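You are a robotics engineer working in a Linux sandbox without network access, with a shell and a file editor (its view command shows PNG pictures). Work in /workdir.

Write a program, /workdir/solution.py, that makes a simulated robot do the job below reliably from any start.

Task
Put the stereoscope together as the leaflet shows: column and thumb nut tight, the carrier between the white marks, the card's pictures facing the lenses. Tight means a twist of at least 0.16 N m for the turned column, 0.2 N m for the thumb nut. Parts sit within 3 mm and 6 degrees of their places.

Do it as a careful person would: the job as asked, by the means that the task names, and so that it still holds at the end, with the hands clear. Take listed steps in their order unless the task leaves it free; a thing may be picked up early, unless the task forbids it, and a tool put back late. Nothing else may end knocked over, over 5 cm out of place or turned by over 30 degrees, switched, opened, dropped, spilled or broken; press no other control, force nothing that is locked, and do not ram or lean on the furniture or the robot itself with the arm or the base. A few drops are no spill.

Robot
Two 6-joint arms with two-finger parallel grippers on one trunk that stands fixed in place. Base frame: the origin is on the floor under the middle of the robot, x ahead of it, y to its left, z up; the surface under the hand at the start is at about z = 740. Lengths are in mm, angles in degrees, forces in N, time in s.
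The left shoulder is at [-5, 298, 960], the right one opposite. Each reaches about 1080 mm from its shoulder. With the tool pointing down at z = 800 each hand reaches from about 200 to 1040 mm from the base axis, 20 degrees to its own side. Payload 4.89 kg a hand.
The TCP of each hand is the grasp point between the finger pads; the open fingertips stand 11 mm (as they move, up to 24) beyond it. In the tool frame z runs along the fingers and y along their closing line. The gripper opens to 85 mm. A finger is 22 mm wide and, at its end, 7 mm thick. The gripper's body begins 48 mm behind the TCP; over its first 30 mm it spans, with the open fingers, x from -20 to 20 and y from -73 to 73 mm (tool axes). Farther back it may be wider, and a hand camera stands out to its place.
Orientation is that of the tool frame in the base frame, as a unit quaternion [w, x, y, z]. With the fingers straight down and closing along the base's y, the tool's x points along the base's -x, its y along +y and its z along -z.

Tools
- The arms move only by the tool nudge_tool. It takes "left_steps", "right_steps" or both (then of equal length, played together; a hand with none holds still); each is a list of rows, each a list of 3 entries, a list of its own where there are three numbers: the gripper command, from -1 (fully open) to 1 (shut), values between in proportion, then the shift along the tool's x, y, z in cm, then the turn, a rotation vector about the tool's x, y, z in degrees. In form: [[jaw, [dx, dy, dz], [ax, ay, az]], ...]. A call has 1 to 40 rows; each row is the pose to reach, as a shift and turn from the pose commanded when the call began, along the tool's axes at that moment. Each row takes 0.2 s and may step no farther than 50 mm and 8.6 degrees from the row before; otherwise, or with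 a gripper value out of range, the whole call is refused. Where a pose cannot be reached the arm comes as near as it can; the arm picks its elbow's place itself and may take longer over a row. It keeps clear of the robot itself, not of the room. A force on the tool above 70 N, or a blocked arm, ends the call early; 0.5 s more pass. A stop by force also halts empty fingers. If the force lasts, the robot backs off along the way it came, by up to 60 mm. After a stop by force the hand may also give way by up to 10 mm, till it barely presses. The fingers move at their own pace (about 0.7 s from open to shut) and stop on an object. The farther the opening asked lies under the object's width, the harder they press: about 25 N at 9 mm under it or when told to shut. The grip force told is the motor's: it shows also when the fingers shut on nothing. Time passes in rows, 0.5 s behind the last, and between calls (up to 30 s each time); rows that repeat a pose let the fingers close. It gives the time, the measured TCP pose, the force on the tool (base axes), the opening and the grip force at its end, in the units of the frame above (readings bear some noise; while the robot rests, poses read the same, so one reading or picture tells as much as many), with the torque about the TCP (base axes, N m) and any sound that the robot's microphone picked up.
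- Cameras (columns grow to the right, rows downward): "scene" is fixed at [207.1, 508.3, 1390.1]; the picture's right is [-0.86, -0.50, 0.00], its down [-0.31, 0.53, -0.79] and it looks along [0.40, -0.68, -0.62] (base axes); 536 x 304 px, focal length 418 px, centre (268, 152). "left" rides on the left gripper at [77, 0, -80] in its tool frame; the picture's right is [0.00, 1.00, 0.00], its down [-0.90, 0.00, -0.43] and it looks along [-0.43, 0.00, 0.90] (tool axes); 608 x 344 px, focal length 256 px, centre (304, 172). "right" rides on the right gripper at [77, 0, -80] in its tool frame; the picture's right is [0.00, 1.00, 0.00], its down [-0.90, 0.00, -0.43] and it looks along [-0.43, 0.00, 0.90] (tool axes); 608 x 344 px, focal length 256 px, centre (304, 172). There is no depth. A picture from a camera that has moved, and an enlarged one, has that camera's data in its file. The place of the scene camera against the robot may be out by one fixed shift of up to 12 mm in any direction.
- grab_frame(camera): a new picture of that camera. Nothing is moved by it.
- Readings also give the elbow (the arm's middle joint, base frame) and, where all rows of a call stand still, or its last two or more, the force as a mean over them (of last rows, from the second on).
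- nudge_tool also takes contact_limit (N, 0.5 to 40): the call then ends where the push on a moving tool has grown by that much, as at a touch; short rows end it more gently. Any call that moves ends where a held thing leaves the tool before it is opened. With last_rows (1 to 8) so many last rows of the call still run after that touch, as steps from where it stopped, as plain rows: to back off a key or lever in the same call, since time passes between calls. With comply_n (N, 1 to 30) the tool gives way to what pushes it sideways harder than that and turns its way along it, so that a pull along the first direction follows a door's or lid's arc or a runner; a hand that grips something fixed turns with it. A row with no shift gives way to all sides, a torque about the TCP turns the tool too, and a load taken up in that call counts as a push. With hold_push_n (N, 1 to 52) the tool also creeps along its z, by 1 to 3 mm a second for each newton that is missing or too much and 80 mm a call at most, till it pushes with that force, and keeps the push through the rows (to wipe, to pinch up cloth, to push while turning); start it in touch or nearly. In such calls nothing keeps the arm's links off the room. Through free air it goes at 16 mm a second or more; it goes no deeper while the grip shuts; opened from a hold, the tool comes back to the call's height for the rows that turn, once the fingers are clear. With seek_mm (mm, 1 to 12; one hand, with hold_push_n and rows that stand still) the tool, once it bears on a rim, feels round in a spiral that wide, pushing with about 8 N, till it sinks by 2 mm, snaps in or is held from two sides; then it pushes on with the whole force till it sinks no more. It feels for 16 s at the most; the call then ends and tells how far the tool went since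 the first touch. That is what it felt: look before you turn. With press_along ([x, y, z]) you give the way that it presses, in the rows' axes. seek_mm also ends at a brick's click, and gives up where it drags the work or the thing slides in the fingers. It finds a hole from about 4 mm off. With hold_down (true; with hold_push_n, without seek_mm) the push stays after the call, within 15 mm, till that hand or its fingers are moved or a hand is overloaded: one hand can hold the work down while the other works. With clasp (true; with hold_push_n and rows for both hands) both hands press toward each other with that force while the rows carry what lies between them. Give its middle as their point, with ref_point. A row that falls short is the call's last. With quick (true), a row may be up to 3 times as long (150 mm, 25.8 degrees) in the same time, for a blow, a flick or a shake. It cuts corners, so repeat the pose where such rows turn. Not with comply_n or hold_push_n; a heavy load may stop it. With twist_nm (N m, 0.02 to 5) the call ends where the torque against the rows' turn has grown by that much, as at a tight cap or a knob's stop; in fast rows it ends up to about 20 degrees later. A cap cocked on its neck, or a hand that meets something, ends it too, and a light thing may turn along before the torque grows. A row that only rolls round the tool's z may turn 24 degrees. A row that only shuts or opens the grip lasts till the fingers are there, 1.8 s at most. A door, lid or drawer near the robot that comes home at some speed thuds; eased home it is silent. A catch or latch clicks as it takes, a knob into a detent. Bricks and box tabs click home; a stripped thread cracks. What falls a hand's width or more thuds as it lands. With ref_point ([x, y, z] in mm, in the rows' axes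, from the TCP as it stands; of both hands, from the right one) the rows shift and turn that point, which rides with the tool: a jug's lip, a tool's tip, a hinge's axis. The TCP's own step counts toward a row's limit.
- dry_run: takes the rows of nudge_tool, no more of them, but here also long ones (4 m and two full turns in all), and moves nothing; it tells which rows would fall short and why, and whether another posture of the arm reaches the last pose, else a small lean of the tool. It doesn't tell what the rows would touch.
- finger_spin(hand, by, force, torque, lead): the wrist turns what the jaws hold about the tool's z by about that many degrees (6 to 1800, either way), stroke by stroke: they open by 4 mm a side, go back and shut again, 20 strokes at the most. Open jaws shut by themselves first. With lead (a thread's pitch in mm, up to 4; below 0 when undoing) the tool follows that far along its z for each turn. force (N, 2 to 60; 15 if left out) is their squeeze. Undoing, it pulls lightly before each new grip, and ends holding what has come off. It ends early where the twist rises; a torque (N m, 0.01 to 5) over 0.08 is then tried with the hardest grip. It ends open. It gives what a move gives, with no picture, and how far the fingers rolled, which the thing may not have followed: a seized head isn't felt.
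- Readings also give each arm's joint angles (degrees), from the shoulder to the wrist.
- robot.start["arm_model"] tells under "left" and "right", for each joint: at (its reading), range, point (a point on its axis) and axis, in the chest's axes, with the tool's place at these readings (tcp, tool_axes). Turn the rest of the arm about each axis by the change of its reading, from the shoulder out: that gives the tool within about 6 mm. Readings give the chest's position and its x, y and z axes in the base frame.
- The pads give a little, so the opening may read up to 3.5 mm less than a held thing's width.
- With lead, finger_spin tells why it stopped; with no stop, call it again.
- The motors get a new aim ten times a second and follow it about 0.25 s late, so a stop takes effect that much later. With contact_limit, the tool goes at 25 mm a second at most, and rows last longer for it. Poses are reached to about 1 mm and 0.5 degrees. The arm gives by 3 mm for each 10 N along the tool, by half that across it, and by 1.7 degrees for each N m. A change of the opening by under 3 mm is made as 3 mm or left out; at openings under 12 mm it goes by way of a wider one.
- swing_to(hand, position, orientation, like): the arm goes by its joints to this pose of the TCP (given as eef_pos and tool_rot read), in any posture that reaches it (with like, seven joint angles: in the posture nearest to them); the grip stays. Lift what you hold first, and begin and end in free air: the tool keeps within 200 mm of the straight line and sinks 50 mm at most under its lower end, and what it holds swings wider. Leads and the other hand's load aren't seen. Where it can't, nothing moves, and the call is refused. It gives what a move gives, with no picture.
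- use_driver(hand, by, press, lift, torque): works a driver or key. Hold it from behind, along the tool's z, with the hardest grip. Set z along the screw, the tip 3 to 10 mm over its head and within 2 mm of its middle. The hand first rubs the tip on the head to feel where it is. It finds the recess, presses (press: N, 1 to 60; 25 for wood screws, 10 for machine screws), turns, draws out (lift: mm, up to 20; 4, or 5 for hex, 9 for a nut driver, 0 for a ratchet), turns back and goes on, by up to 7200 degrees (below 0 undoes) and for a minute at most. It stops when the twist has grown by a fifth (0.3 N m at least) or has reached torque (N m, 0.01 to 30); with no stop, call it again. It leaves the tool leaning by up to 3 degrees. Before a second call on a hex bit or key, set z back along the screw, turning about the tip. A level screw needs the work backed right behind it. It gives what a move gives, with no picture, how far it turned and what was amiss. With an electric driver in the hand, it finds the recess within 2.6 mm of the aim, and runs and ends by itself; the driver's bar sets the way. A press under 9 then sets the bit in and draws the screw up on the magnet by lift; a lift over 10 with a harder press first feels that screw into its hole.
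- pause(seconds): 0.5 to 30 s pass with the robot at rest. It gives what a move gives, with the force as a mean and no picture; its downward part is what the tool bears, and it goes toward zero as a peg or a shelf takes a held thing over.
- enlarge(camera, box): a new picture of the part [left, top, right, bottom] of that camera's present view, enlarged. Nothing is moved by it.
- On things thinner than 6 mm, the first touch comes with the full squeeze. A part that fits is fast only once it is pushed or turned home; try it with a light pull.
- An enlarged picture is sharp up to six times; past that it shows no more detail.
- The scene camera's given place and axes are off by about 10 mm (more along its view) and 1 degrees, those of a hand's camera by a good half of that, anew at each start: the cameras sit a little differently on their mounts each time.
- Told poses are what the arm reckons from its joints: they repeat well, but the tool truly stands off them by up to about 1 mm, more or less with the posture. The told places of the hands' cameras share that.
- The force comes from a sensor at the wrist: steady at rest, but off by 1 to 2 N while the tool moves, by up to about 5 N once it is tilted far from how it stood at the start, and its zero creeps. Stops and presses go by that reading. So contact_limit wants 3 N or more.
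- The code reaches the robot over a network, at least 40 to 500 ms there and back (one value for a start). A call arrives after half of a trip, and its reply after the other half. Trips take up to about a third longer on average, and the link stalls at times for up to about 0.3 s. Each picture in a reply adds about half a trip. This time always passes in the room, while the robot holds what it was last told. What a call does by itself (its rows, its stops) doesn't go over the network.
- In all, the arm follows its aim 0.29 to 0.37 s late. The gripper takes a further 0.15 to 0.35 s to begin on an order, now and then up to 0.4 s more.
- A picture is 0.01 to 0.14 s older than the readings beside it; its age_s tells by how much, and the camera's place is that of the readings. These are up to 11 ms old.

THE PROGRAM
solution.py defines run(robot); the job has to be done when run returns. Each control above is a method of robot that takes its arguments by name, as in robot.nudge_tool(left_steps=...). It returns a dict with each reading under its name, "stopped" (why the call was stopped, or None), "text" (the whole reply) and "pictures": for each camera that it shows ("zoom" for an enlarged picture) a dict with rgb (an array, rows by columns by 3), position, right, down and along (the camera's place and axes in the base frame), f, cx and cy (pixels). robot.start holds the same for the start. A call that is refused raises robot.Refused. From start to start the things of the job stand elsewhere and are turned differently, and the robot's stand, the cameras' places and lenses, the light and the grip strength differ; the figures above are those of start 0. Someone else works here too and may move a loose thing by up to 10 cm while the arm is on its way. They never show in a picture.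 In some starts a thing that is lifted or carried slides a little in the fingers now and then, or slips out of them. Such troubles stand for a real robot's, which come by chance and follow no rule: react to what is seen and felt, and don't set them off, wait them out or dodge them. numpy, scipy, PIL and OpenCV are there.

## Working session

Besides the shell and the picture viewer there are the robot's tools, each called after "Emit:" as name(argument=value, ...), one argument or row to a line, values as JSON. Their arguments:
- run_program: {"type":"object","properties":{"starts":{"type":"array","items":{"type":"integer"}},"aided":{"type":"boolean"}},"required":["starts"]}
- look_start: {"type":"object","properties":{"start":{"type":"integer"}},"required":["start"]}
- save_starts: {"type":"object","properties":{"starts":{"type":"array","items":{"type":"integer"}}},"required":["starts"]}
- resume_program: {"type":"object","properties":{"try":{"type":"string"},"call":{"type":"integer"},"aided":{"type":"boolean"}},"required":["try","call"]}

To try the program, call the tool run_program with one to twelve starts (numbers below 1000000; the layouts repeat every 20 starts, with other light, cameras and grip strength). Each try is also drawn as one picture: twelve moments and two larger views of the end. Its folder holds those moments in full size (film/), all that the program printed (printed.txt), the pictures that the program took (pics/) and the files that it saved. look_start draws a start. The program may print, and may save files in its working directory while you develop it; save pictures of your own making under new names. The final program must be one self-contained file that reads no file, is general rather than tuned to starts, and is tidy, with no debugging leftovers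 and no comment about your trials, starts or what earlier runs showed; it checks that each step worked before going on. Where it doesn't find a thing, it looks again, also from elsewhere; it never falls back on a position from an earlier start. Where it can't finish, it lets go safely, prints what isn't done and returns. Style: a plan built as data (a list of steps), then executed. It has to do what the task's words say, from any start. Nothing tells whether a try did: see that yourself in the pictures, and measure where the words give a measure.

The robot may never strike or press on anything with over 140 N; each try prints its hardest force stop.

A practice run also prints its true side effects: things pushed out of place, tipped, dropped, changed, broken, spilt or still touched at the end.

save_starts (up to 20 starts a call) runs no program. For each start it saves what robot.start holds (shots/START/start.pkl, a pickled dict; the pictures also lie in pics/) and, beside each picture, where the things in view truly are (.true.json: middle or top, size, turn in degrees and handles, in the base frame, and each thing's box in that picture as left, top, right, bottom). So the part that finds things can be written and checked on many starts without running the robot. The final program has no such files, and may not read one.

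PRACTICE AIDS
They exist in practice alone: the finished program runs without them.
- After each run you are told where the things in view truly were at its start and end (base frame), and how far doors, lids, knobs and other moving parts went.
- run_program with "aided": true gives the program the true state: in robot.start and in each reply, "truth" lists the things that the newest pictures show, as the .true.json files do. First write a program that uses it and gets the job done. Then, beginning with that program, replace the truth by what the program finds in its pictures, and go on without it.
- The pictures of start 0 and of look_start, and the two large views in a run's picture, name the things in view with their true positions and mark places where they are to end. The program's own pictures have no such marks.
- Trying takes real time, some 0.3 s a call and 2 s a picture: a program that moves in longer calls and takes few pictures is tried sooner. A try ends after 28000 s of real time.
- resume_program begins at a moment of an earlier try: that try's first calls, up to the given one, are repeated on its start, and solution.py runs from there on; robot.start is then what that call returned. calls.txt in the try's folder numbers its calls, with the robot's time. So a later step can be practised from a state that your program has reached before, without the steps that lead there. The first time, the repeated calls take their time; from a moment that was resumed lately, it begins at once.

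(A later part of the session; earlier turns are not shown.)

```bash
cd /workdir; cat dev/src/10_geom.py dev/src/15_parts.py
```

```text
"""Assembles the stereoscope as its leaflet shows. Lengths are in mm, angles in degrees, poses 4 x 4 matrices."""
import collections
import contextlib
import copy
import functools
import heapq
import itertools
from dataclasses import dataclass, field, replace

import cv2
import numpy as np
from scipy import ndimage
from scipy.linalg import block_diag
from scipy.spatial import ConvexHull
from scipy.spatial.distance import cdist
from scipy.spatial.transform import Rotation

# ----------------------------------------------------------------------------------------------------------------
# Poses
# ----------------------------------------------------------------------------------------------------------------

TABLE = 740.0
UP = np.array([0.0, 0.0, 1.0])
inv = np.linalg.inv
norm = np.linalg.norm


def frame(position=(0, 0, 0), axes=np.eye(3)):
    pose = np.eye(4)
    pose[:3, :3], pose[:3, 3] = axes, position
    return pose


def shift(x=0.0, y=0.0, z=0.0):
    return frame((x, y, z))


def turn(x=0.0, y=0.0, z=0.0):
    return frame(axes=Rotation.from_rotvec([x, y, z], degrees=True).as_matrix())


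def from_vector(v):
    """The pose of a shift and a rotation vector."""
    return shift(*v[:3]) @ turn(*v[3:])


def to_vector(pose):
    return np.r_[pose[:3, 3], Rotation.from_matrix(pose[:3, :3]).as_rotvec(degrees=True)]


def apply(pose, points):
    return np.asarray(points, float) @ pose[:3, :3].T + pose[:3, 3]


def unit(v):
    return v / np.maximum(norm(v, axis=-1, keepdims=True), 1e-9)


def angle(a, b):
    return float(np.degrees(np.arccos(np.clip(unit(a) @ unit(b), -1, 1))))


def heading(v):
    return float(np.degrees(np.arctan2(v[1], v[0])))


def raised(pose, height):
    return shift(z=height) @ pose


def levelled(pose, z):
    return shift(*pose[:2, 3], z) @ turn(z=heading(pose[:3, 0]))


def apart(a, b):
    """The distance between two poses as seen from above."""
    return norm(a[:2, 3] - b[:2, 3])


def gap(a, b):
    """The distance and the angle between two poses."""
    v = to_vector(inv(a) @ b)
    return norm(v[:3]), norm(v[3:])


def between(a, b, step=45.0, swing=8.0):
    """Evenly spaced poses on the straight way from a (left out) to b."""
    v = to_vector(inv(a) @ b)
    count = int(max(1, np.ceil(norm(v[:3]) / step), np.ceil(norm(v[3:]) / swing)))
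    return [a @ from_vector(v * i / count) for i in range(1, count + 1)]


# ----------------------------------------------------------------------------------------------------------------
# Shapes
# ----------------------------------------------------------------------------------------------------------------

class Piece:
    """A convex solid of one material."""

    def __init__(self, points, material, bevel=0.0):
        points = np.array(points, float)
        hull = ConvexHull(points)
        self.material, self.bevel = material, bevel
        self.points = points[hull.vertices]
        self.planes = hull.equations[np.unique(np.round(hull.equations, 3) + 0.0, axis=0, return_index=True)[1]]
        self.triangles, self.normals = points[hull.simplices], hull.equations[:, :3]
        self.edges = [(*points[np.delete(hull.simplices[i], k)], self.normals[i], self.normals[j])
                      for i, neighbours in enumerate(hull.neighbors) for k, j in enumerate(neighbours)
                      if j > i and self.normals[i] @ self.normals[j] < 0.99999]
        self.low, self.high = self.points.min(0), self.points.max(0)
        self.middle = (self.low + self.high) / 2
        self.radius = norm(self.points - self.middle, axis=1).max()

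    def distance(self, points):
        """A lower bound of the distance from the solid; below zero inside."""
        return (points @ self.planes[:, :3].T + self.planes[:, 3]).max(-1)

    def hides(self, points, eye):
        """Which of the points the solid hides from the eye."""
        at_points = points @ self.planes[:, :3].T + self.planes[:, 3]
        at_eye = self.planes[:, :3] @ eye + self.planes[:, 3]
        with np.errstate(divide='ignore', invalid='ignore'):
            crossing = at_points / (at_points - at_eye)
        enter = np.where(at_points > 0, np.where(at_eye > 0, 2.0, crossing), 0.0).max(1)
        leave = np.where((at_points <= 0) & (at_eye > 0), crossing, 1.0).min(1)
        return enter < leave


def box(x, y, z, material, bevel=0.0):
    """A box from its three ranges; a single number stands for a range from minus that to plus that."""
    return Piece(list(itertools.product(*[(-r, r) if np.isscalar(r) else r for r in (x, y, z)])), material, bevel)


def circle(radius, z, x=0.0, y=0.0, sides=32):
    a = (np.arange(sides) + 0.5) * 2 * np.pi / sides
    return np.c_[x + radius * np.cos(a), y + radius * np.sin(a), np.full(sides, z)]


def lathe(profile, material, x=0.0, y=0.0, sides=32):
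    """A turned solid from (radius, height) pairs."""
    return Piece(np.vstack([circle(r, z, x, y, sides) for r, z in profile]), material)


def painted(points, normal, closed=False):
    """The edges of a line that is drawn on a face."""
    points, normal = np.array(points, float), np.array(normal, float)
    return [(a, b, normal, normal) for a, b in zip(points, np.roll(points, -1, 0))][:None if closed else -1]


class Shape:
    """Convex pieces, with points spread along their edges and over their skin."""

    def __init__(self, pieces, lines=(), spacing=1.5):
        self.pieces = pieces
        self.corners = np.vstack([p.points for p in pieces])
        self.low, self.high = self.corners.min(0), self.corners.max(0)
        self.middle, self.radius = (self.low + self.high) / 2, norm(self.high - self.low) / 2
        self._spread_edges(lines, spacing)
        self._spread_skin(2 * spacing)
        self.sparse = np.vstack([self.corners[::1 + len(self.corners) // 120], self.skin[::1 + len(self.skin) // 150]])

    def distance(self, points, without=None):
        return np.min([p.distance(points) for p in self.pieces if p is not without] + [np.full(len(points), 1e3)], 0)

    def _spread_edges(self, lines, spacing):
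        rows = []
        for piece in [None] + self.pieces:
            found = []
            for a, b, left, right in (piece.edges if piece else lines):
                count = int(max(1, round(norm(b - a) / spacing)))
                sharp = not piece or left @ right < 0.85
                found += [np.r_[a + (b - a) * (i + 0.5) / count, unit(b - a), left, right, sharp,
                                piece.bevel if piece and sharp else 0.0] for i in range(count)]
            found = np.array(found).reshape(-1, 14)
            if piece:
                at, left, right = found[:, :3], found[:, 6:9], found[:, 9:12]
                for probe in (2 * left - right, 2 * right - left, left + right):
                    found[self.distance(at + 0.2 * probe, piece) < 0, 12] = -1
            rows.append(found[found[:, 12] >= 0])
        rows = np.vstack(rows)
        self.at, self.along, self.left, self.right = np.split(rows[:, :12], 4, 1)
        self.sharp, self.bevel = rows[:, 12] > 0, rows[:, 13]

    def _spread_skin(self, spacing):
        chance = np.random.default_rng(0)
        skin, normals, materials = [], [], []
        for piece in self.pieces:
            t = piece.triangles
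            area = norm(np.cross(t[:, 1] - t[:, 0], t[:, 2] - t[:, 0]), axis=1) / 2
            picks = chance.choice(len(t), int(area.sum() / spacing ** 2) + 4, p=area / area.sum())
            points = np.einsum('nk,nkd->nd', chance.dirichlet([1, 1, 1], len(picks)), t[picks])
            bare = self.distance(points + 0.2 * piece.normals[picks], piece) > 0
            skin.append(points[bare])
            normals.append(piece.normals[picks][bare])
            materials += [piece.material] * int(bare.sum())
        self.skin, self.skin_normals, self.skin_materials = np.vstack(skin), np.vstack(normals), np.array(materials)

    def hides(self, points, eye):
        covered = np.zeros(len(points), bool)
        rays = eye - points
        lengths = np.maximum((rays ** 2).sum(1), 1e-9)

        def passing(thing):
            offsets = thing.middle - points
            nearest = np.clip((offsets * rays).sum(1) / lengths, 0, 1)
            return ((offsets - nearest[:, None] * rays) ** 2).sum(1) < thing.radius ** 2

        for piece in self.pieces if passing(self).any() else ():
            near = ~covered & passing(piece)
            if near.any():
                covered[near] = piece.hides(points[near], eye)
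        return covered

    def outline(self, eye):
        """The edge points that show from the eye: their places, directions, numbers, and which lie on a contour."""
        sight = unit(eye - self.at)
        left, right = (self.left * sight).sum(1), (self.right * sight).sum(1)
        contour = left * right < 0
        index = np.flatnonzero(contour | (self.sharp & (left > 0.08) & (right > 0.08)))
        outward = unit(self.left[index] + self.right[index])
        index, outward = (a[~self.hides(self.at[index] + 0.25 * outward, eye)] for a in (index, outward))
        across = unit(np.cross(self.along[index], sight[index]))
        across *= np.sign((across * outward).sum(1))[:, None]
        rounded = np.where(contour[index, None], across, outward) - self.left[index] - self.right[index]
        return self.at[index] + self.bevel[index, None] * rounded, self.along[index], index, contour[index]


@dataclass(eq=False)
class Body:
    """A shape at a pose."""
    shape: Shape
    pose: np.ndarray
    kind: str = ''

    @property
    def middle(self):
        return apply(self.pose, self.shape.middle)

    def balls(self, pose=None):
        """Points all over the body, at its own pose or another, as balls of no size."""
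        points = apply(self.pose if pose is None else pose, self.shape.sparse)
        return np.c_[points, np.zeros(len(points))]

    def clearance(self, balls):
        """The least distance from balls (rows of x, y, z, radius), as far as it is under 40 mm."""
        points, radii, least = apply(inv(self.pose), balls[:, :3]), balls[:, 3], 40.0
        near = norm(np.clip(points, self.shape.low, self.shape.high) - points, axis=1) - radii < least
        points, radii = points[near], radii[near]
        for piece in self.shape.pieces if len(points) else ():
            boxed = norm(np.clip(points, piece.low, piece.high) - points, axis=1) - radii
            near = boxed < least
            if near.any():
                least = min(least, np.maximum(piece.distance(points[near]) - radii[near], boxed[near]).min())
        return least


def hidden(points, eye, screens):
    """Which of the points the bodies hide from the eye."""
    covered = np.zeros(len(points), bool)
    for body in screens:
        back = inv(body.pose)
        covered |= body.shape.hides(apply(back, points), apply(back, eye))
    return covered


# ----------------------------------------------------------------------------------------------------------------
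# The parts. Each has its origin in the middle of its underside, z up and x along the rail, from the hood to the card.
# ----------------------------------------------------------------------------------------------------------------

SIDES = (-1, 1)
HOOD_X, BOARD_X, FIN_X, CARRIER_X = -118.0, -85.0, -53.0, 100.0
PINS = [(x, side * 9.0) for x in (HOOD_X, BOARD_X) for side in SIDES] + [(FIN_X + side * 10, 0) for side in SIDES]
LENS_Y, CARD_HEIGHT = 31.0, 89.0


def mirrored(low, high):
    return [(low, high), (-high, -low)]


def oval(x, half_width, half_height):
    a = np.arange(40) * 2 * np.pi / 40
    c, s = np.cos(a).round(9), np.sin(a).round(9)
    return np.c_[np.full(40, x), half_width * np.sign(c) * abs(c) ** 0.55, 37 + half_height * np.sign(s) * abs(s) ** 0.55]


def make_shapes():
    foot = Shape([lathe([(59.5, 0), (59.5, 11), (51, 16), (21, 24)], 'iron', sides=48),
                  lathe([(19, 24), (18, 26)], 'iron'),
                  lathe([(4, 26), (4, 37), (3.2, 38)], 'steel', sides=16)], spacing=2.0)
    column = Shape([lathe([(18.3, 0), (18.3, 7), (13, 13)], 'wood'),
                    lathe([(13, 13), (13, 16), (16, 29), (16, 51), (10.7, 78)], 'wood'),
                    lathe([(10.7, 78), (15, 86), (15, 94)], 'wood'),
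                    lathe([(3.8, 94), (3.8, 117), (3, 118)], 'brass', sides=16)])
    marks = [line for x in (79, 81, 119, 121) for line in painted([(x, -15, 12), (x, 15, 12)], UP)]
    rail = Shape([box((-140, 160), 16, (0, 12), 'wood', 0.5)]
                 + [lathe([(2.3, 12), (2.3, 19), (1.3, 22)], 'brass', x, y, 12) for x, y in PINS],
                 marks + painted(circle(4.5, 12, sides=16), UP, True), spacing=2.0)
    nut = Shape([lathe([(13.3, 3), (13.3, 13), (12.5, 14)], 'brass'), lathe([(9, 0), (9, 3)], 'brass')],
                painted(circle(4.2, 14, sides=16), UP, True))
    hood = Shape([Piece(np.vstack([oval(x, 61, 24.5) for x in (-17.5, 23.5)]), 'tin'),
                  Piece(np.vstack([oval(x, 61, 24.5) for x in (-23.5, -17.5)]), 'felt'),
                  box(20, 20, (0, 13), 'wood', 0.5)], spacing=2.0)
    board = Shape([box(10.5, 60, (0, 12), 'wood', 0.5), box(7, 60, (12, 20), 'wood', 0.5),
                   box(7, 13.5, (20, 74), 'wood', 0.5)]
                  + [box(7, y, (20, 74), 'wood', 0.5) for y in mirrored(48.5, 60)]
                  + [box(x, y, (20, 74), 'wood', 0.3) for x in mirrored(3.5, 7)
                     for y in mirrored(13.5, 17.5) + mirrored(44.5, 48.5)])
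    window = [circle(12.8, 0, sides=24)[:, [2, 0, 1]] + (side * 3, 0, 19) for side in SIDES]
    lens = Shape([box(3, 17, (0, 66), 'brass', 0.5)],
                 [line for ring, side in zip(window, SIDES) for line in painted(ring, (side, 0, 0), True)])
    lens.skin_materials[(abs(lens.skin[:, 0]) > 2.9) & (norm(lens.skin[:, 1:] - (0, 19), axis=1) < 12.8)] = 'glass'
    arch = [(side * (7 + 12 * np.cos(a)), y, 48 + 12 * np.sin(a))
            for side in SIDES for y in (-3, 3) for a in np.linspace(0, np.pi / 2, 7)]
    fin = Shape([box(19, 9, (0, 12), 'wood', 0.5),
                 Piece(arch + list(itertools.product((-19, 19), (-3, 3), [12])), 'wood', 0.5)])
    clip = [(1.5, 24), (4.4, 24), (4.4, 58), (4, 58), (1.5, 50)]
    carrier = Shape([box(11, 96, (12, 24), 'wood', 0.8)]
                    + [box(19, y, (0, 12), 'wood', 0.8) for y in mirrored(17, 24)]
                    + [Piece([(side * x, y, z) for x, z in clip for y in ys], 'brass')
                       for side in SIDES for ys in mirrored(79.5, 85.5)]
                    + [box(4, y, (24, 46), 'brass') for y in mirrored(91, 94)], spacing=2.0)
    card = Shape([box(0.8, 89, (0, CARD_HEIGHT), 'pasteboard')], spacing=2.5)
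    holder = Shape([box(52, 98, (0, 16), 'beech')], spacing=3.0)
    leaflet = Shape([Piece([(x, side * 210, z) for side in SIDES for x, z in ((0, 0), (153, 265), (193, 0))], 'paper')],
                    spacing=8.0)
    return dict(leaflet=leaflet, foot=foot, column=column, rail=rail, nut=nut, hood=hood, board=board,
                lens=lens, fin=fin, carrier=carrier, card=card, holder=holder)


SHAPES = make_shapes()

# The hues of each material against those of the table, and how much they vary.
COLOURS = dict(wood=((0.32, 0.21, -0.75), (0.12, 0.12, 0.5)), brass=((0.24, 0.70, -0.6), (0.12, 0.22, 0.5)),
               beech=((0.21, 0.31, -0.25), (0.07, 0.10, 0.4)), iron=((0.05, 0.06, -0.75), (0.08, 0.10, 0.35)),
               tin=((0.04, 0.04, 0.3), (0.07, 0.10, 0.6)), felt=((0.50, 0.03, -0.3), (0.18, 0.12, 0.6)),
               paper=((0.06, 0.06, 0.35), (0.08, 0.10, 0.4)), pasteboard=((0.14, 0.28, -0.2), (0.2, 0.25, 0.5)))


@dataclass(frozen=True)
class Hold:
    """A way to grip a part: a point of it, the closing line, the width there and how far the tips go past the point.

    A leaning hand is set back sideways by aside, so that the lower corners of its pads take a part that lies flat.
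    Inside tells that one finger goes into the part's hollow. Prise is the angle by which one finger raises the
    overhanging top edge of a flat card, about its other edge, before the fingers close.
    """
    point: tuple
    closing: tuple
    width: float
    reach: float
    cost: float = 0.0
    leans: tuple = (0, 12, -12, 24, -24, 36, -36)
    fitting: bool = True
    aside: float = 0.0
    inside: bool = False
    prise: float = 0.0

    @property
    def approach(self):
        """The opening with which the fingers come and go."""
        return round(max(self.width + 14, 34 if self.prise else 20))

    def tool(self, lean, flip):
        """The tool's pose in the part's frame, leaning about the closing line."""
        y = np.array(self.closing, float) * flip
        z = Rotation.from_rotvec(np.array(self.closing, float) * lean, degrees=True).apply(Y if y[2] else -UP)
        offset = z * (self.reach - fingertip(self.width)) - np.cross(self.closing, z) * self.aside * np.sign(lean)
        return frame(self.point + offset, np.c_[np.cross(y, z), y, z])

    def way_in(self, tool):
        """The poses of a tool in the unmoved part's frame, from where its fingers come round it to where they close."""
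        edge = [apply(turn(y=self.prise * share), (0, 0, CARD_HEIGHT)) for share in np.linspace(-0.1, 0.74, 13)]
        return [shift(*point - edge[-1]) @ turn(y=self.prise) @ tool for point in edge] if self.prise else [tool]


def turning(point, closing, width, reach, aside=0.0, leans=(30, 38, 45, 52, 60, 75, 90)):
    """A hold with which a part that has fallen over can be moved, and turned by a quarter about the closing line."""
    return Hold(point, closing, width, reach, 1.0, tuple(side * lean for lean in leans for side in SIDES), False, aside)


X, Y, Z = (1, 0, 0), (0, 1, 0), (0, 0, 1)
HOLDS = dict(
    column=[Hold((0, 0, 75), Y, 30, 18, leans=(0,)), turning((0, 0, 42), Y, 32, 8, leans=(0, 15, 30, 45, 52, 60, 75, 90))],
    rail=[Hold((x, 0, 8), Y, 32, reach, abs(x - 12) / 60 + (5.5 - reach) / 10)
          for x in (12, 35, -15, 60) for reach in (5.5, 3, 0.5)]
    + [Hold((x, side * 10, 6), Z, 12, 5, 1.0, (90 + side * 90,), False) for x in (12, 60, -20) for side in SIDES],
    nut=[Hold((0, 0, 9), Y, 26.5, 5.5, leans=(0,)), turning((0, 0, 8), Y, 26.5, 3, -4, (0, 15, 30, 38, 45, 52, 90)),
         turning((0, 0, 6), Y, 26.5, 3, 4, (128, 135, 142, 150, 180))],
    hood=[Hold((0, 0, 60), X, 47, reach, (26 - reach) / 60) for reach in (26, 14)]
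    + [Hold((end * 23.5, side * 58.5, 37), Y, 5, 8, 1.0, tuple(end * a for a in (45, 38, 52, 135)), False, inside=True)
       for end in SIDES for side in SIDES],
    board=[Hold((0, 0, 69), X, 14, reach, (5 - reach) / 5) for reach in (5, 3, 1)]
    + [turning((0, 0, 44), Y, 35, 5.5, 5.5)],
    lens=[Hold((0, 0, 60), X, 6, reach, (11 - reach) / 30) for reach in (11, 4, 2, 0)]
    + [turning((0, 0, 33), Y, 34, 1.5, 9), turning((0, 0, 56), Y, 34, 8, leans=(0, 15, 30))],
    fin=[Hold((0, 0, 46), Y, 6, reach, (12 - reach) / 30) for reach in (12, 4)]
    + [turning((0, 0, 24), X, 38, 4.5, 6), turning((0, 0, 36), Y, 6, 6)],
    carrier=[Hold((0, y, 19), X, 22, reach, abs(y) / 60 + (4.5 - reach) / 5)
             for y, reach in ((0, 4.5), (0, 2), (42, 4.5), (-42, 4.5))]
    + [turning((0, side * 86.75, 44), Y, 14.5, 4, 5, (46, 50, 54, 58, 62, 90, 108)) for side in SIDES],
    card=[Hold((0, y, 78), X, 1.6, reach, abs(y) / 60 + (20 - reach) / 30) for y in (0, 30, -30) for reach in (20, 10)]
    + [Hold((0, y, 78), X, 1.6, 10, 1.0, (0,), prise=side * 40) for y in (0, 50, -50) for side in SIDES])
TURNS = dict(column=12, nut=12, foot=12, board=2, lens=2, fin=2, carrier=2, holder=2)
SLOTS = dict(lens=[(-35, 45, 6), (-35, -45, 6)], card=[(35, 0, 6)])
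# The sides onto which a part can fall, and tilted poses from which it tips upright when it is let go.
FALLS = dict(column=[X], nut=[X, Z], rail=[Y, (0, -1, 0), (0, 2, 1), (0, -2, 1)], hood=[X, (-1, 0, 0), Z], board=[X],
             lens=[X], fin=[Y, X], carrier=[X], card=[X, (-1, 0, 0)])
TIPPED = dict(rail=[shift(y=side * 16) @ turn(x=-side * 55) @ shift(y=-side * 16) for side in SIDES])


def likenesses(kind):
    """The turns about its upright axis that leave a part looking the same."""
    count = TURNS.get(kind, 1)
    return [turn(z=360 * i / count) for i in range(count)]


@dataclass(frozen=True)
class Step:
    """A step of the leaflet: a part goes down by depth onto its base, where it then sits at seat.

    Twist is the torque that it is to be tightened to; berth is how far along the rail it keeps off on its way there.
    """
    part: str
    base: str
    seat: tuple
    depth: float
    twist: float = 0.0
    berth: float = 0.0

    @property
    def rise(self):
        """How far above its seat or its resting place the part is clear of it."""
        return max(self.depth + 14, 30)

    @property
    def slack(self):
        """How far above its seat the part may seem to stop when it has gone in, on its thread or after a slide."""
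        return self.depth - (2 if self.twist else 3 if self.depth < 30 else 13)


PLAN = [Step('column', 'foot', (0, 0, 26), 12, twist=0.16),
        Step('rail', 'column', (0, 0, 94), 24),
        Step('nut', 'column', (0, 0, 106), 12, twist=0.2),
        Step('hood', 'rail', (HOOD_X, 0, 12), 10),
        Step('board', 'rail', (BOARD_X, 0, 12), 10, berth=6),
        Step('lens 1', 'board', (0, LENS_Y, 20), 54),
        Step('lens 2', 'board', (0, -LENS_Y, 20), 54),
        Step('fin', 'rail', (FIN_X, 0, 12), 10, berth=5),
        Step('carrier', 'rail', (CARRIER_X, 0, 0), 12),
        Step('card', 'carrier', (0, 0, 24), 34)]
STEPS = {step.part: step for step in PLAN}
PITCH = 1.25


def seat_height(name):
    return seat_height(STEPS[name].base) + STEPS[name].seat[2] if name in STEPS else TABLE


def seat_of(step, bodies, bearing):
    """The pose that a step's part is to have; what can turn about the column's axis gets the given bearing."""
    seat = levelled(bodies[step.base].pose @ shift(*step.seat), seat_height(step.part))
    return shift(*seat[:3, 3]) @ turn(z=bearing) if step.base in ('foot', 'column') else seat
```

```bash
cd /workdir; cat dev/src/20_vision.py dev/src/25_hand.py
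```

```text
# ----------------------------------------------------------------------------------------------------------------
# Pictures, and fitting shapes to their edges
# ----------------------------------------------------------------------------------------------------------------

CAMERA = frame((77, 0, -80), np.array([[0, 1, 0], [-0.9026, 0, -0.4306], [-0.4306, 0, 0.9026]]).T)
CAMERA[:3, :3] = Rotation.from_matrix(CAMERA[:3, :3]).as_matrix()
DEGREE = np.pi / 180


class Mount:
    """How a hand camera truly sits against its told place, and the hues that the table has in its pictures."""
    SPREAD = np.array([5.0, 4.0, 8.0, 0.6, 0.6, 0.6])

    def __init__(self):
        self.pose, self.table = np.eye(4), np.zeros(3)


class View:
    """A picture of a hand camera; screens are the bodies that may hide something in it.

    Emphasis tells how much the edges count that run down the picture, and those that run across it.
    """

    def __init__(self, picture, tcp, mount, screens=()):
        self.rgb, self.mount, self.screens = picture['rgb'], mount, list(screens)
        self.emphasis = np.ones(2)
        axes = Rotation.from_matrix(np.c_[picture['right'], picture['down'], picture['along']]).as_matrix()
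        self.tool = frame(tcp, axes @ CAMERA[:3, :3].T)
        self.told = self.tool @ CAMERA
        self.f, self.centre = picture['f'], np.array([picture['cx'], picture['cy']]) - 0.5
        self.size = np.array(self.rgb.shape[1::-1])
        red, green, blue = np.moveaxis(self.rgb.astype(np.float32), 2, 0)
        self.tones = np.dstack([(red + green + blue) / 3, red - green, green - blue])

    @property
    def pose(self):
        return self.told @ self.mount.pose

    def from_tool(self, emphasis=(1, 1)):
        """The same view in the tool's frame, for things that ride with the tool."""
        view, back = copy.copy(self), inv(self.tool)
        view.told, view.tool, view.emphasis = CAMERA, np.eye(4), np.array(emphasis)
        view.screens = [replace(body, pose=back @ body.pose) for body in self.screens]
        return view

    def without(self, body):
        view = copy.copy(self)
        view.screens = [screen for screen in self.screens if screen is not body]
        return view

    def pixels(self, points):
        local = apply(inv(self.pose), points)
        return self.centre + self.f * local[..., :2] / np.maximum(local[..., 2:], 1e-3)

    def holds(self, pixels, margin=0):
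        return ((pixels >= margin) & (pixels <= self.size - 1 - margin)).all(-1)

    def hidden(self, points, owner=None):
        return hidden(points, self.pose[:3, 3], [body for body in self.screens if body is not owner])

    def worth(self, known=()):
        """How much each pixel tells: nothing on a finger or on the outline of a known body, little if it looks far."""
        columns, rows = np.meshgrid(*[np.arange(n) for n in self.size])
        rays = unit(np.dstack([columns - self.centre[0], rows - self.centre[1], np.full(rows.shape, self.f)]))
        worth = (np.maximum(0, -rays @ self.pose[2, :3]) ** 3).astype(np.float32)
        for piece in self.screens[-1].shape.pieces:
            corners = np.clip(self.pixels(apply(self.screens[-1].pose, piece.points)), -5000, 5000)
            cv2.fillConvexPoly(worth, cv2.convexHull(corners.astype(np.int32)), 0)
        worth = cv2.erode(worth, np.ones((7, 7)), borderValue=0)
        for trace in (Trace(self, body, 1.0) for body in known):
            for pixel in np.rint(trace.pixels).astype(int).tolist() if trace.count else ():
                cv2.circle(worth, pixel, round(max(2, 1.5 * trace.scale)), 0, -1)
        return worth


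def sample(image, pixels):
    flat = pixels.reshape(len(pixels), -1, 2).astype(np.float32)
    values = cv2.remap(image, flat[..., 0], flat[..., 1], cv2.INTER_LINEAR, borderMode=cv2.BORDER_REPLICATE)
    return values.reshape(pixels.shape[:-1] + image.shape[2:])


class Trace:
    """The picture's edges across one body's outline in one view, and how the outline moves with the poses."""
    STEPS, PEAKS = 24, 4

    def __init__(self, view, body, reach):
        to_camera = inv(view.pose) @ body.pose
        at, along, index, contour = body.shape.outline(inv(to_camera)[:3, 3])
        local, tangent = apply(to_camera, at), along @ to_camera[:3, :3].T
        depth = np.maximum(local[:, 2:], 1e-3)
        pixels = view.centre + view.f * local[:, :2] / depth
        course = tangent[:, :2] - local[:, :2] / depth * tangent[:, 2:]
        keep = view.holds(pixels, 4) & (norm(course, axis=1) > 0.2)
        keep[keep] = ~view.hidden(apply(body.pose, at[keep]), body)
        self.count = int(keep.sum())
        if not self.count:
            return
        at, local, depth, course = at[keep], local[keep], depth[keep], course[keep]
        self.index, self.contour, self.pixels = index[keep], contour[keep], pixels[keep]
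        self.weight = np.minimum(norm(course, axis=1), 1) * np.where(self.contour, 1.0, 0.5)
        self.scale = view.f / float(np.median(depth))
        course = unit(course)
        self.normal = np.c_[-course[:, 1], course[:, 0]]
        self.weight *= self.normal ** 2 @ view.emphasis
        lever = np.c_[self.normal, -(self.normal * local[:, :2] / depth).sum(1)] * view.f / depth / self.scale
        self.by_mount = -np.c_[lever, np.cross(local, lever) * DEGREE]
        lever = lever @ to_camera[:3, :3]
        self.by_pose = np.c_[lever, np.cross(at, lever) * DEGREE]
        self._find_edges(view, course, reach)

    def _find_edges(self, view, course, reach):
        step = max(0.5, reach * self.scale / self.STEPS)
        steps = np.arange(-self.STEPS - 4, self.STEPS + 5) * step
        aside = np.array([-1, -0.5, 0, 0.5, 1]) * np.clip(0.7 * self.scale, 1.5, 5)
        tones = cv2.GaussianBlur(view.tones, (0, 0), step / 2) if step > 1 else view.tones
        grid = (self.pixels[:, None, None] + steps[:, None, None] * self.normal[:, None, None]
                + aside[:, None] * course[:, None, None])
        profile = sample(tones, grid).mean(2)
        width = max(1.0, 1.0 / step)
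        slope = ndimage.gaussian_filter1d(profile, width, axis=1, order=1) * width * 2.5
        level = ndimage.uniform_filter1d(profile[..., 0], 9, axis=1) + 25
        strength = np.sqrt((slope ** 2) @ np.array([1.0, 2.0, 2.0])) / level
        before, middle, after = strength[:, 3:-5], strength[:, 4:-4], strength[:, 5:-3]
        self.step = step / self.scale
        self.response = middle / (middle + 0.15)
        peaks = np.where((middle > before) & (middle >= after), middle, 0)
        best = np.argsort(-peaks, 1)[:, :self.PEAKS]
        before, middle, after, peaks = (np.take_along_axis(a, best, 1) for a in (before, middle, after, peaks))
        fine = np.clip(0.5 * (before - after) / np.minimum(before - 2 * middle + after, -1e-6), -0.5, 0.5)
        self.offsets = (best - self.STEPS + fine) * self.step
        self.strengths = peaks ** 2 / (peaks ** 2 + 0.12 ** 2)

    def match(self, moved, tolerance):
        """For an outline moved by so much: each point's distance from its edge, and how far to trust that."""
        misses = self.offsets - moved[:, None]
        likely = self.strengths * np.exp(-0.5 * (misses / tolerance) ** 2)
        total = likely.sum(1)
        return (likely * misses).sum(1) / (total + 1e-9), self.weight * np.minimum(total, 1)


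def outer(spread, axes):
    """The stiffness that holds a pose within a spread, which is given along and about other axes than its own."""
    change = np.zeros((6, 6))
    change[:3, :3] = change[3:, 3:] = axes[:3, :3]
    change[:3, 3:] = np.cross(axes[:3, 3], axes[:3, :3].T).T * DEGREE
    return change.T @ np.diag(1 / np.array(spread, float) ** 2) @ change


@dataclass
class Guess:
    """A body to be fitted to its views. It lies within spread of its present pose, along and about the given axes."""
    body: Body
    views: list
    spread: tuple
    axes: np.ndarray = None

    def __post_init__(self):
        self.pose = self.body.pose.copy()
        self.axes = frame(self.body.middle) if self.axes is None else self.axes
        self.stiffness = outer(self.spread, inv(self.axes) @ self.pose)

    def search(self, reach, swing, freedoms=(0, 1, 5)):
        """Moves the body to the best place on a grid of shifts and one turn, numbered as in spread."""
        traces = [t for t in (Trace(view, self.body, 1.6 * reach) for view in self.views) if t.count]
        shifts = np.linspace(-reach, reach, 21)
        swings = np.linspace(-swing, swing, 11) if swing else [0]
        combinations = list(itertools.product(*[shifts] * (len(freedoms) - 1), swings))
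        grid = np.zeros((len(combinations), 6))
        grid[:, freedoms] = combinations
        axes = inv(self.body.pose) @ self.axes
        turns = grid[:, 3:] @ axes[:3, :3].T
        moves = np.c_[grid[:, :3] @ axes[:3, :3].T + np.cross(axes[:3, 3], turns) * DEGREE, turns]
        scores = -1e-6 * (grid ** 2).sum(1)
        for t in traces:
            some = np.arange(0, t.count, 1 + t.count // 200)
            places = np.clip(np.rint(moves @ t.by_pose[some].T / t.step).astype(int) + t.STEPS, 0, 2 * t.STEPS)
            scores += t.response[some, places] @ t.weight[some] * t.count / len(some)
        self.body.pose = self.body.pose @ axes @ from_vector(grid[scores.argmax()]) @ inv(axes)


def fit(guesses, reaches=(3.0, 1.5, 1.0), mount=None):
    """Fits bodies, and a camera's mount if one is given, to the edges in their views.

    Returns for each body the share of its outline that lies on edges.
    """
    free = [g.body for g in guesses] + ([mount] if mount else [])
    priors = [g.pose for g in guesses] + ([np.eye(4)] if mount else [])
    stiffness = block_diag(*[g.stiffness for g in guesses], *([np.diag(mount.SPREAD ** -2)] if mount else []))
    for reach in reaches:
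        traces = [(k, Trace(view, g.body, reach)) for k, g in enumerate(guesses) for view in g.views]
        traces = [(k, t) for k, t in traces if t.count]
        strain = np.concatenate([to_vector(inv(prior) @ thing.pose) for prior, thing in zip(priors, free)])
        change = np.zeros(len(strain))
        for narrowing in (0.6, 0.45, 0.35, 0.25, 0.2, 0.2):
            matrix, pull = stiffness.copy(), -stiffness @ (strain + change)
            for k, t in traces:
                columns = np.r_[6 * k:6 * k + 6, 6 * len(guesses):len(strain)]
                slopes = np.c_[t.by_pose, t.by_mount] if mount else t.by_pose
                misses, trust = t.match(slopes @ change[columns], max(reach * narrowing, 0.7 / t.scale))
                weighed = slopes.T * trust / (0.6 ** 2 + (1.5 / t.scale) ** 2)
                matrix[np.ix_(columns, columns)] += weighed @ slopes
                pull[columns] += weighed @ misses
            change += np.linalg.solve(matrix, pull)
        for k, thing in enumerate(free):
            thing.pose = thing.pose @ from_vector(change[6 * k:6 * k + 6])
    return [edge_share(g.body, g.views) for g in guesses]


def edge_share(body, views):
    """The share of a body's visible outline that lies on edges of the pictures."""
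    traces = [t for t in (Trace(view, body, 1.0) for view in views) if t.count]
    found = sum(t.match(np.zeros(t.count), max(0.5, 1.0 / t.scale))[1].sum() for t in traces)
    return float(found / (sum(t.weight.sum() for t in traces) + 5))


def locate(body, views, spread, reach=6.0):
    """Fits a body that is expected within reach of its pose; returns the share of its outline that was found."""
    guess = Guess(body, views, spread)
    share, near = fit([guess], (2.0, 1.2, 0.8))[0], body.pose
    if reach > 3:
        looks_round = TURNS.get(body.kind, 1) > 2 and abs(body.pose[2, 2]) > 0.9
        guess.search(reach, 0 if looks_round else min(10.0, reach / body.shape.radius / DEGREE))
        farther = fit([guess], (2.0, 1.2, 0.8))[0] if max(gap(near, body.pose)) > 0.5 else 0.0
        if farther > share + 0.02:
            return farther
    body.pose = near
    return share


def hues(rgb):
    """Red over green, green over blue and brightness, as logarithms."""
    red, green, blue = np.moveaxis(np.log(np.asarray(rgb, float) + 8), -1, 0)
    return np.stack([red - green, green - blue, (red + green + blue) / 3], -1)


def skin_hues(body, some, view):
    """Which of some points of a body's skin the view shows, and their hues against the table's."""
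    normals = body.shape.skin_normals[some] @ body.pose[:3, :3].T
    points, eye = apply(body.pose, body.shape.skin[some]) + 0.3 * normals, view.pose[:3, 3]
    pixels = view.pixels(points)
    seen = view.holds(pixels) & ((unit(eye - points) * normals).sum(1) > 0.3)
    seen[seen] = ~(view.hidden(points[seen], body) | hidden(points[seen], eye, [body]))
    return seen, hues(sample(view.rgb, np.clip(pixels, 0, view.size))[seen]) - view.mount.table


def colour_share(body, views):
    """How well the views show a body's colours at its pose, from 0 to 1; each of its main materials counts alike."""
    some = np.random.default_rng(0).permutation(len(body.shape.skin))[:300]
    some = some[np.isin(body.shape.skin_materials[some], list(COLOURS))]
    materials = body.shape.skin_materials[some]
    means, spreads = np.array([COLOURS[material] for material in materials]).transpose(1, 0, 2)
    matches, counts = np.zeros(len(some)), np.zeros(len(some))
    for view in views:
        seen, found = skin_hues(body, some, view)
        matches[seen] += np.exp(-0.25 * (((found - means[seen]) / spreads[seen]) ** 2).sum(1))
        counts += seen
    groups = [materials == m for m in set(materials) if counts[materials == m].sum() > 0.08 * counts.sum()]
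    return float(np.mean([matches[group].sum() / counts[group].sum() for group in groups])) if groups else 0.0


def facing(card, views):
    """Which way the card's pictures face: above zero toward its -x, as they should, and zero if no face shows.

    The back is plain; the pictures have a light sky over a dark sea.
    """
    (x, y, z), votes = card.shape.skin.T, 0.0
    for view, side in itertools.product(views, SIDES):
        (low, sea), (high, sky) = (skin_hues(card, (x * side > 0.7) & (abs(y) < 75) & (abs(z - height) < 6), view)
                                   for height in (24, 47))
        shown = min(low.mean(), high.mean())
        if shown > 0.25:
            votes -= side * shown * np.clip((np.median(sky[:, 2]) - np.median(sea[:, 2])) / 0.38 - 1, -1, 1)
    return votes
# ----------------------------------------------------------------------------------------------------------------
# The gripper and the arm
# ----------------------------------------------------------------------------------------------------------------

WIDEST = 85.0
DOWN = turn(y=180)
STICKING = np.array([0.6, 0.6, 0.6, 0.3, 0.3, 0.4])


def fingertip(opening):
    """How far the fingertips stand beyond the TCP."""
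    return 11 + 0.955 * (np.sqrt(57.15 ** 2 - (opening / 2 - 5.1) ** 2) - 43.2)


def pad_shape(opening):
    half, tip = opening / 2 + 0.1, fingertip(opening)
    profile = [(10.85, tip - 37), (10.85, tip - 3), (9.95, tip - 0.9), (7.85, tip)]
    pads = [Piece([(a * x, side * y, z) for a in SIDES for y in (half, half + 6.8) for x, z in profile], 'pad')
            for side in SIDES]
    return Shape(pads, spacing=1.0)


@functools.cache
def finger_shape(opening):
    """The fingers and their links, as far as they block the camera's view."""
    half, tip = opening / 2, fingertip(opening)
    pieces = []
    for side in SIDES:
        pieces += [box(11.5, (side * (half - 0.3), side * (half + 8)), (tip - 38, tip + 0.7), 'pad'),
                   box(8.5, (side * (half + 7), side * (half + 15)), (tip - 38, tip - 4), 'pad'),
                   Piece([(a * x, side * y, z) for a in SIDES for x, y, z in (
                       (15, half, tip - 38), (15, half + 17, tip - 34), (15, half + 36, tip - 42),
                       (15, 76, -66), (20, half, tip - 44), (20, 5, -78))], 'pad')]
    return Shape(pieces, spacing=50)


def row_of_balls(a, b, radius, count):
    return np.c_[np.linspace(a, b, count), np.full(count, radius)]


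@functools.cache
def hand_balls(opening):
    """Balls (x, y, z, radius) in the tool frame that cover the gripper and its camera."""
    half, tip = opening / 2, fingertip(opening)
    knuckle = (half + 26, tip - 44)
    rows = [row_of_balls((x, half + y, tip - (1 if abs(x) < 9 else 2)), (x, half + y, tip - 36), 1, 11)
            for x in (-10, -7, -3.5, 0, 3.5, 7, 10) for y in (1, 6)]
    rows += [row_of_balls((x, half + 10, tip - 9), (x, half + 10, tip - 37), 4, 6) for x in (-3.5, 3.5)]
    rows += [row_of_balls((x, half + 8, tip - 43), (x, *knuckle), 7, 3) for x in (-8, 0, 8)]
    rows += [row_of_balls((x, *knuckle), (x, 60 + opening / 20, -64), 8, 5) for x in (-7, 7)]
    rows += [row_of_balls((x, half + 8, tip - 46), (x, 13, -75), 7, 5) for x in (-13, 0, 13)]
    rows += [[(0, 0, -63, 15), (0, 18, -63, 15), (0, 25, -85, 20), (0, 50, -78, 14), (-40, 12, -90, 20),
              (-40, 12, -110, 20), (90, 5, -92, 22), (62, 0, -110, 12), (0, 0, -135, 45), (0, 0, -175, 45)]]
    balls = np.vstack(rows)
    return np.vstack([balls, balls * (1, -1, 1, 1)])


def placed(pose, balls):
    return np.c_[apply(pose, balls[:, :3]), balls[:, 3]]


class Trouble(Exception):
    """A step did not go as it should."""


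@dataclass
class Load:
    """A part in a hand: where it came from, what the tool bore without it, its pose in the hand (grip),
    and how it last showed there in a picture (seen, share).
    """
    body: Body
    hold: Hold
    origin: np.ndarray
    free: float
    grip: np.ndarray
    seen: np.ndarray = None
    share: float = 0.0


class Link:
    """The robot and its newest readings."""

    def __init__(self, robot):
        self.robot, self.readings = robot, dict(robot.start)

    def call(self, control, **arguments):
        try:
            reply = getattr(self.robot, control)(**arguments)
        except self.robot.Refused as refusal:
            raise Trouble(f'{control} was refused: {refusal}') from refusal
        self.readings.update(reply)
        return reply


class Arm:
    """One arm with its gripper and its camera."""
    UPPER, FORE, SIDEWAYS, WRIST, TOOL = 425.0, 392.2, 134.0, 100.0, 242.0
    ROLL = 168.0

    def __init__(self, link, side):
        self.link, self.side, self.mount = link, side, Mount()
        self.mirror = np.array([1, -1 if side == 'left' else 1, 1])
        self.base = np.add(link.readings['chest position'], link.readings['arm_model'][side]['point'][0])
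        self.aim, self.commanded = WIDEST, self.pose
        self.load, self.pads = None, []
        view = self._view(link.readings['pictures'][side], [])
        self.mount.table, self.first_view = np.median(hues(view.rgb[view.worth() > 0.5]), 0), view

    @property
    def pose(self):
        w, x, y, z = self.link.readings[self.side + '_tool_rot']
        return frame(self.link.readings[self.side + '_eef_pos'], Rotation.from_quat([x, y, z, w]).as_matrix())

    @property
    def opening(self):
        return float(np.clip(self.link.readings[self.side + '_opening'], 0, WIDEST + 0.5))

    @property
    def twist(self):
        """The torque that works against a clockwise turn of a tool that points down."""
        return self.link.readings[self.side + '_ft_torque'][2]

    @property
    def cargo(self):
        """Points of what the hand holds, as balls in the tool frame."""
        return np.zeros((0, 4)) if self.load is None else self.load.body.balls(self.load.grip)

    @property
    def pinch(self):
        """In the tool frame: the middle of the pads, with z pointing the way that a held thing would slide."""
        return shift(z=fingertip(self.opening) - 6) @ turn(y=heading(-self.pose[2, [2, 0]]))

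    def weigh(self):
        """The downward force on the tool at rest."""
        return -self.link.call('pause', seconds=0.8)[self.side + '_mean force'][2]

    def holds(self):
        """Whether the fingers still stand apart as on their load."""
        return self.opening > max(0.9, self.load.hold.width - 8)

    def height_over(self, seat):
        if not self.holds():
            raise Trouble(f'the {self.load.body.kind} has slipped out of the fingers')
        return (self.pose @ self.load.grip)[2, 3] - seat[2, 3]

    def _wrist(self, position, z):
        """The wrist's middle, the normal of the arm's plane and the last link but one, as on a right arm."""
        z = z * self.mirror
        wrist = (position - self.base) * self.mirror - self.TOOL * z
        bearing = np.arctan2(wrist[1], wrist[0]) - np.arcsin(self.SIDEWAYS / max(norm(wrist[:2]), self.SIDEWAYS))
        inward = np.array([-np.sin(bearing), np.cos(bearing), 0])
        return wrist, inward, unit(np.cross(z, inward))

    def roll(self, pose):
        """The last joint's angle at a pose."""
        link = self._wrist(pose[:3, 3], pose[:3, 2])[2]
        x, z = pose[:3, 0] * self.mirror, pose[:3, 2] * self.mirror
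        return float(np.degrees(np.arctan2(np.cross(-link, x) @ z, -link @ x)))

    def rolled(self, position, z, roll):
        """The pose with that position, tool axis and angle of the last joint."""
        link = self._wrist(position, z)[2]
        x = -(link * np.cos(roll * DEGREE) + np.cross(z * self.mirror, link) * np.sin(roll * DEGREE)) * self.mirror
        return frame(position, np.c_[x, np.cross(z, x), z])

    def links(self, pose):
        """Balls that cover the arm at a pose, or None where the pose is beyond its joints."""
        wrist, inward, link = self._wrist(pose[:3, 3], pose[:3, 2])
        z, ahead = pose[:3, 2] * self.mirror, np.cross(inward, UP)
        joint = wrist - self.WRIST * link - (self.SIDEWAYS - 7) * inward
        along, span = joint @ ahead, np.hypot(joint @ ahead, joint[2])
        if not (240 < span < 806 and along > 130 and abs(z @ inward) < 0.94 and abs(self.roll(pose)) < self.ROLL):
            return None
        lean = np.arctan2(along, joint[2]) - np.arccos(
            (self.UPPER ** 2 + span ** 2 - self.FORE ** 2) / (2 * self.UPPER * span))
        elbow = self.UPPER * (np.sin(lean) * ahead + np.cos(lean) * UP) + 7 * inward
        if not -55 < heading((link @ ahead, link[2])) + heading((joint[2] - elbow[2], along - elbow @ ahead)) < 200:
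            return None
        balls = np.vstack([row_of_balls(138 * inward, elbow + 131 * inward, 60, 7),
                           row_of_balls(elbow, elbow + 65 * inward, 62, 2), row_of_balls(elbow, joint, 46, 8),
                           row_of_balls(joint - 8 * inward, joint + 127 * inward - 15 * link, 50, 4),
                           row_of_balls(wrist - 55 * link, wrist, 48, 2),
                           row_of_balls(wrist - 15 * z, wrist + 45 * z, 50, 2)])
        return np.c_[balls[:, :3] * self.mirror + self.base, balls[:, 3]]

    def bulk(self, pose):
        """Large balls round the arm and its hand, which the other arm keeps out of."""
        hand, links = placed(pose, np.array([(0, 0, -30, 80), (60, 0, -90, 60), (0, 0, -150, 50)])), self.links(pose)
        return hand if links is None else np.vstack([hand, links])

    def swing(self, a, b, step=44.0, swing=7.0):
        """Poses from a (left out) to b along a line, on which the last joint turns evenly."""
        rolls = self.roll(a), self.roll(b)
        rough = norm(b[:3, 3] - a[:3, 3]) / step, abs(rolls[1] - rolls[0]) / swing, gap(a, b)[1] / swing
        for count in itertools.count(int(max(1, *np.ceil(rough)))):
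            shares = np.arange(1, count + 1) / count
            poses = [self.rolled(a[:3, 3] + (b[:3, 3] - a[:3, 3]) * s, unit(a[:3, 2] + (b[:3, 2] - a[:3, 2]) * s),
                                 rolls[0] + (rolls[1] - rolls[0]) * s) for s in shares]
            if count > 150 or all(gap(p, q)[1] < swing + 1 for p, q in zip([a] + poses, poses)):
                return poses

    def play(self, poses, opening=None, **options):
        """Takes the tool through the poses, one to a row; returns the last reply."""
        self.aim = self.aim if opening is None else float(np.clip(opening, 0, WIDEST))
        poses = list(poses)
        while True:
            moves = [to_vector(inv(self.commanded) @ pose) for pose in poses[:40]]
            moves = list(itertools.takewhile(lambda v: norm(v[3:]) < 165, moves))
            reply = self.send(moves, **options)
            if not reply['stopped'] and 'hold_push_n' not in options:
                miss = to_vector(inv(poses[len(moves) - 1]) @ self.pose)
                self.commanded = self.pose @ inv(from_vector(np.clip(0.65 * miss, -STICKING, STICKING)))
            poses = poses[len(moves):]
            if reply['stopped'] or not poses:
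                return reply

    def send(self, moves, **options):
        """One call of rows, each a shift and a rotation vector from the commanded pose."""
        rows = [[1 - 2 * self.aim / WIDEST, (v[:3] / 10).tolist(), v[3:].tolist()] for v in np.array(moves, float)]
        reply = self.link.call('nudge_tool', **{self.side + '_steps': rows}, **options)
        sunk = 0 if reply['stopped'] else 0.45 * options.get('hold_push_n', 0)
        self.commanded = self.pose @ shift(z=sunk)
        return reply

    def move(self, poses, **options):
        """Plays the poses; it is an error if anything stops the tool on its way."""
        stopped = self.play(poses, **options)['stopped']
        if stopped:
            raise Trouble(f'the {self.side} arm was stopped ({stopped})')

    def settle(self, goal, point=np.eye(4)):
        """Corrects the pose until a point that rides with the tool is where the goal puts it."""
        for _ in range(2):
            distance, twist = gap(self.pose @ point, goal @ point)
            if distance < 0.5 and twist < 0.6:
                break
            self.move([shift(1.5, 1.5, 1.5) @ goal] * 2 + [goal] * 2)

    def set_fingers(self, opening):
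        self.aim, commanded = opening, self.commanded
        self.send([np.zeros(6)])
        self.commanded = commanded

    def picture(self, screens, points=None):
        """A new view, enlarged to the given points if there are any."""
        if points is None:
            picture = self.link.call('grab_frame', camera=self.side)['pictures'][self.side]
        else:
            picture = self.link.call('enlarge', camera=self.side, box=self._window(points))['pictures']['zoom']
        return self._view(picture, screens)

    def _view(self, picture, screens):
        view = View(picture, self.pose[:3, 3], self.mount, screens)
        view.screens.append(Body(finger_shape(round(self.opening)), view.tool))
        return view

    def _window(self, points):
        whole = self.link.robot.start['pictures'][self.side]
        size = np.array(whole['rgb'].shape[1::-1])
        local = apply(inv(self.pose @ CAMERA @ self.mount.pose), points)
        pixels = np.clip((whole['cx'], whole['cy']) + whole['f'] * local[:, :2] / np.maximum(local[:, 2:], 20), 0, size)
        half = size / 2 * np.clip(((np.ptp(pixels, axis=0) + 8) / size).max(), 1 / 6, 0.9)
        middle = np.clip((pixels.min(0) + pixels.max(0)) / 2, half, size - half)
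        return np.rint(np.r_[middle - half, middle + half]).astype(int).tolist()
```

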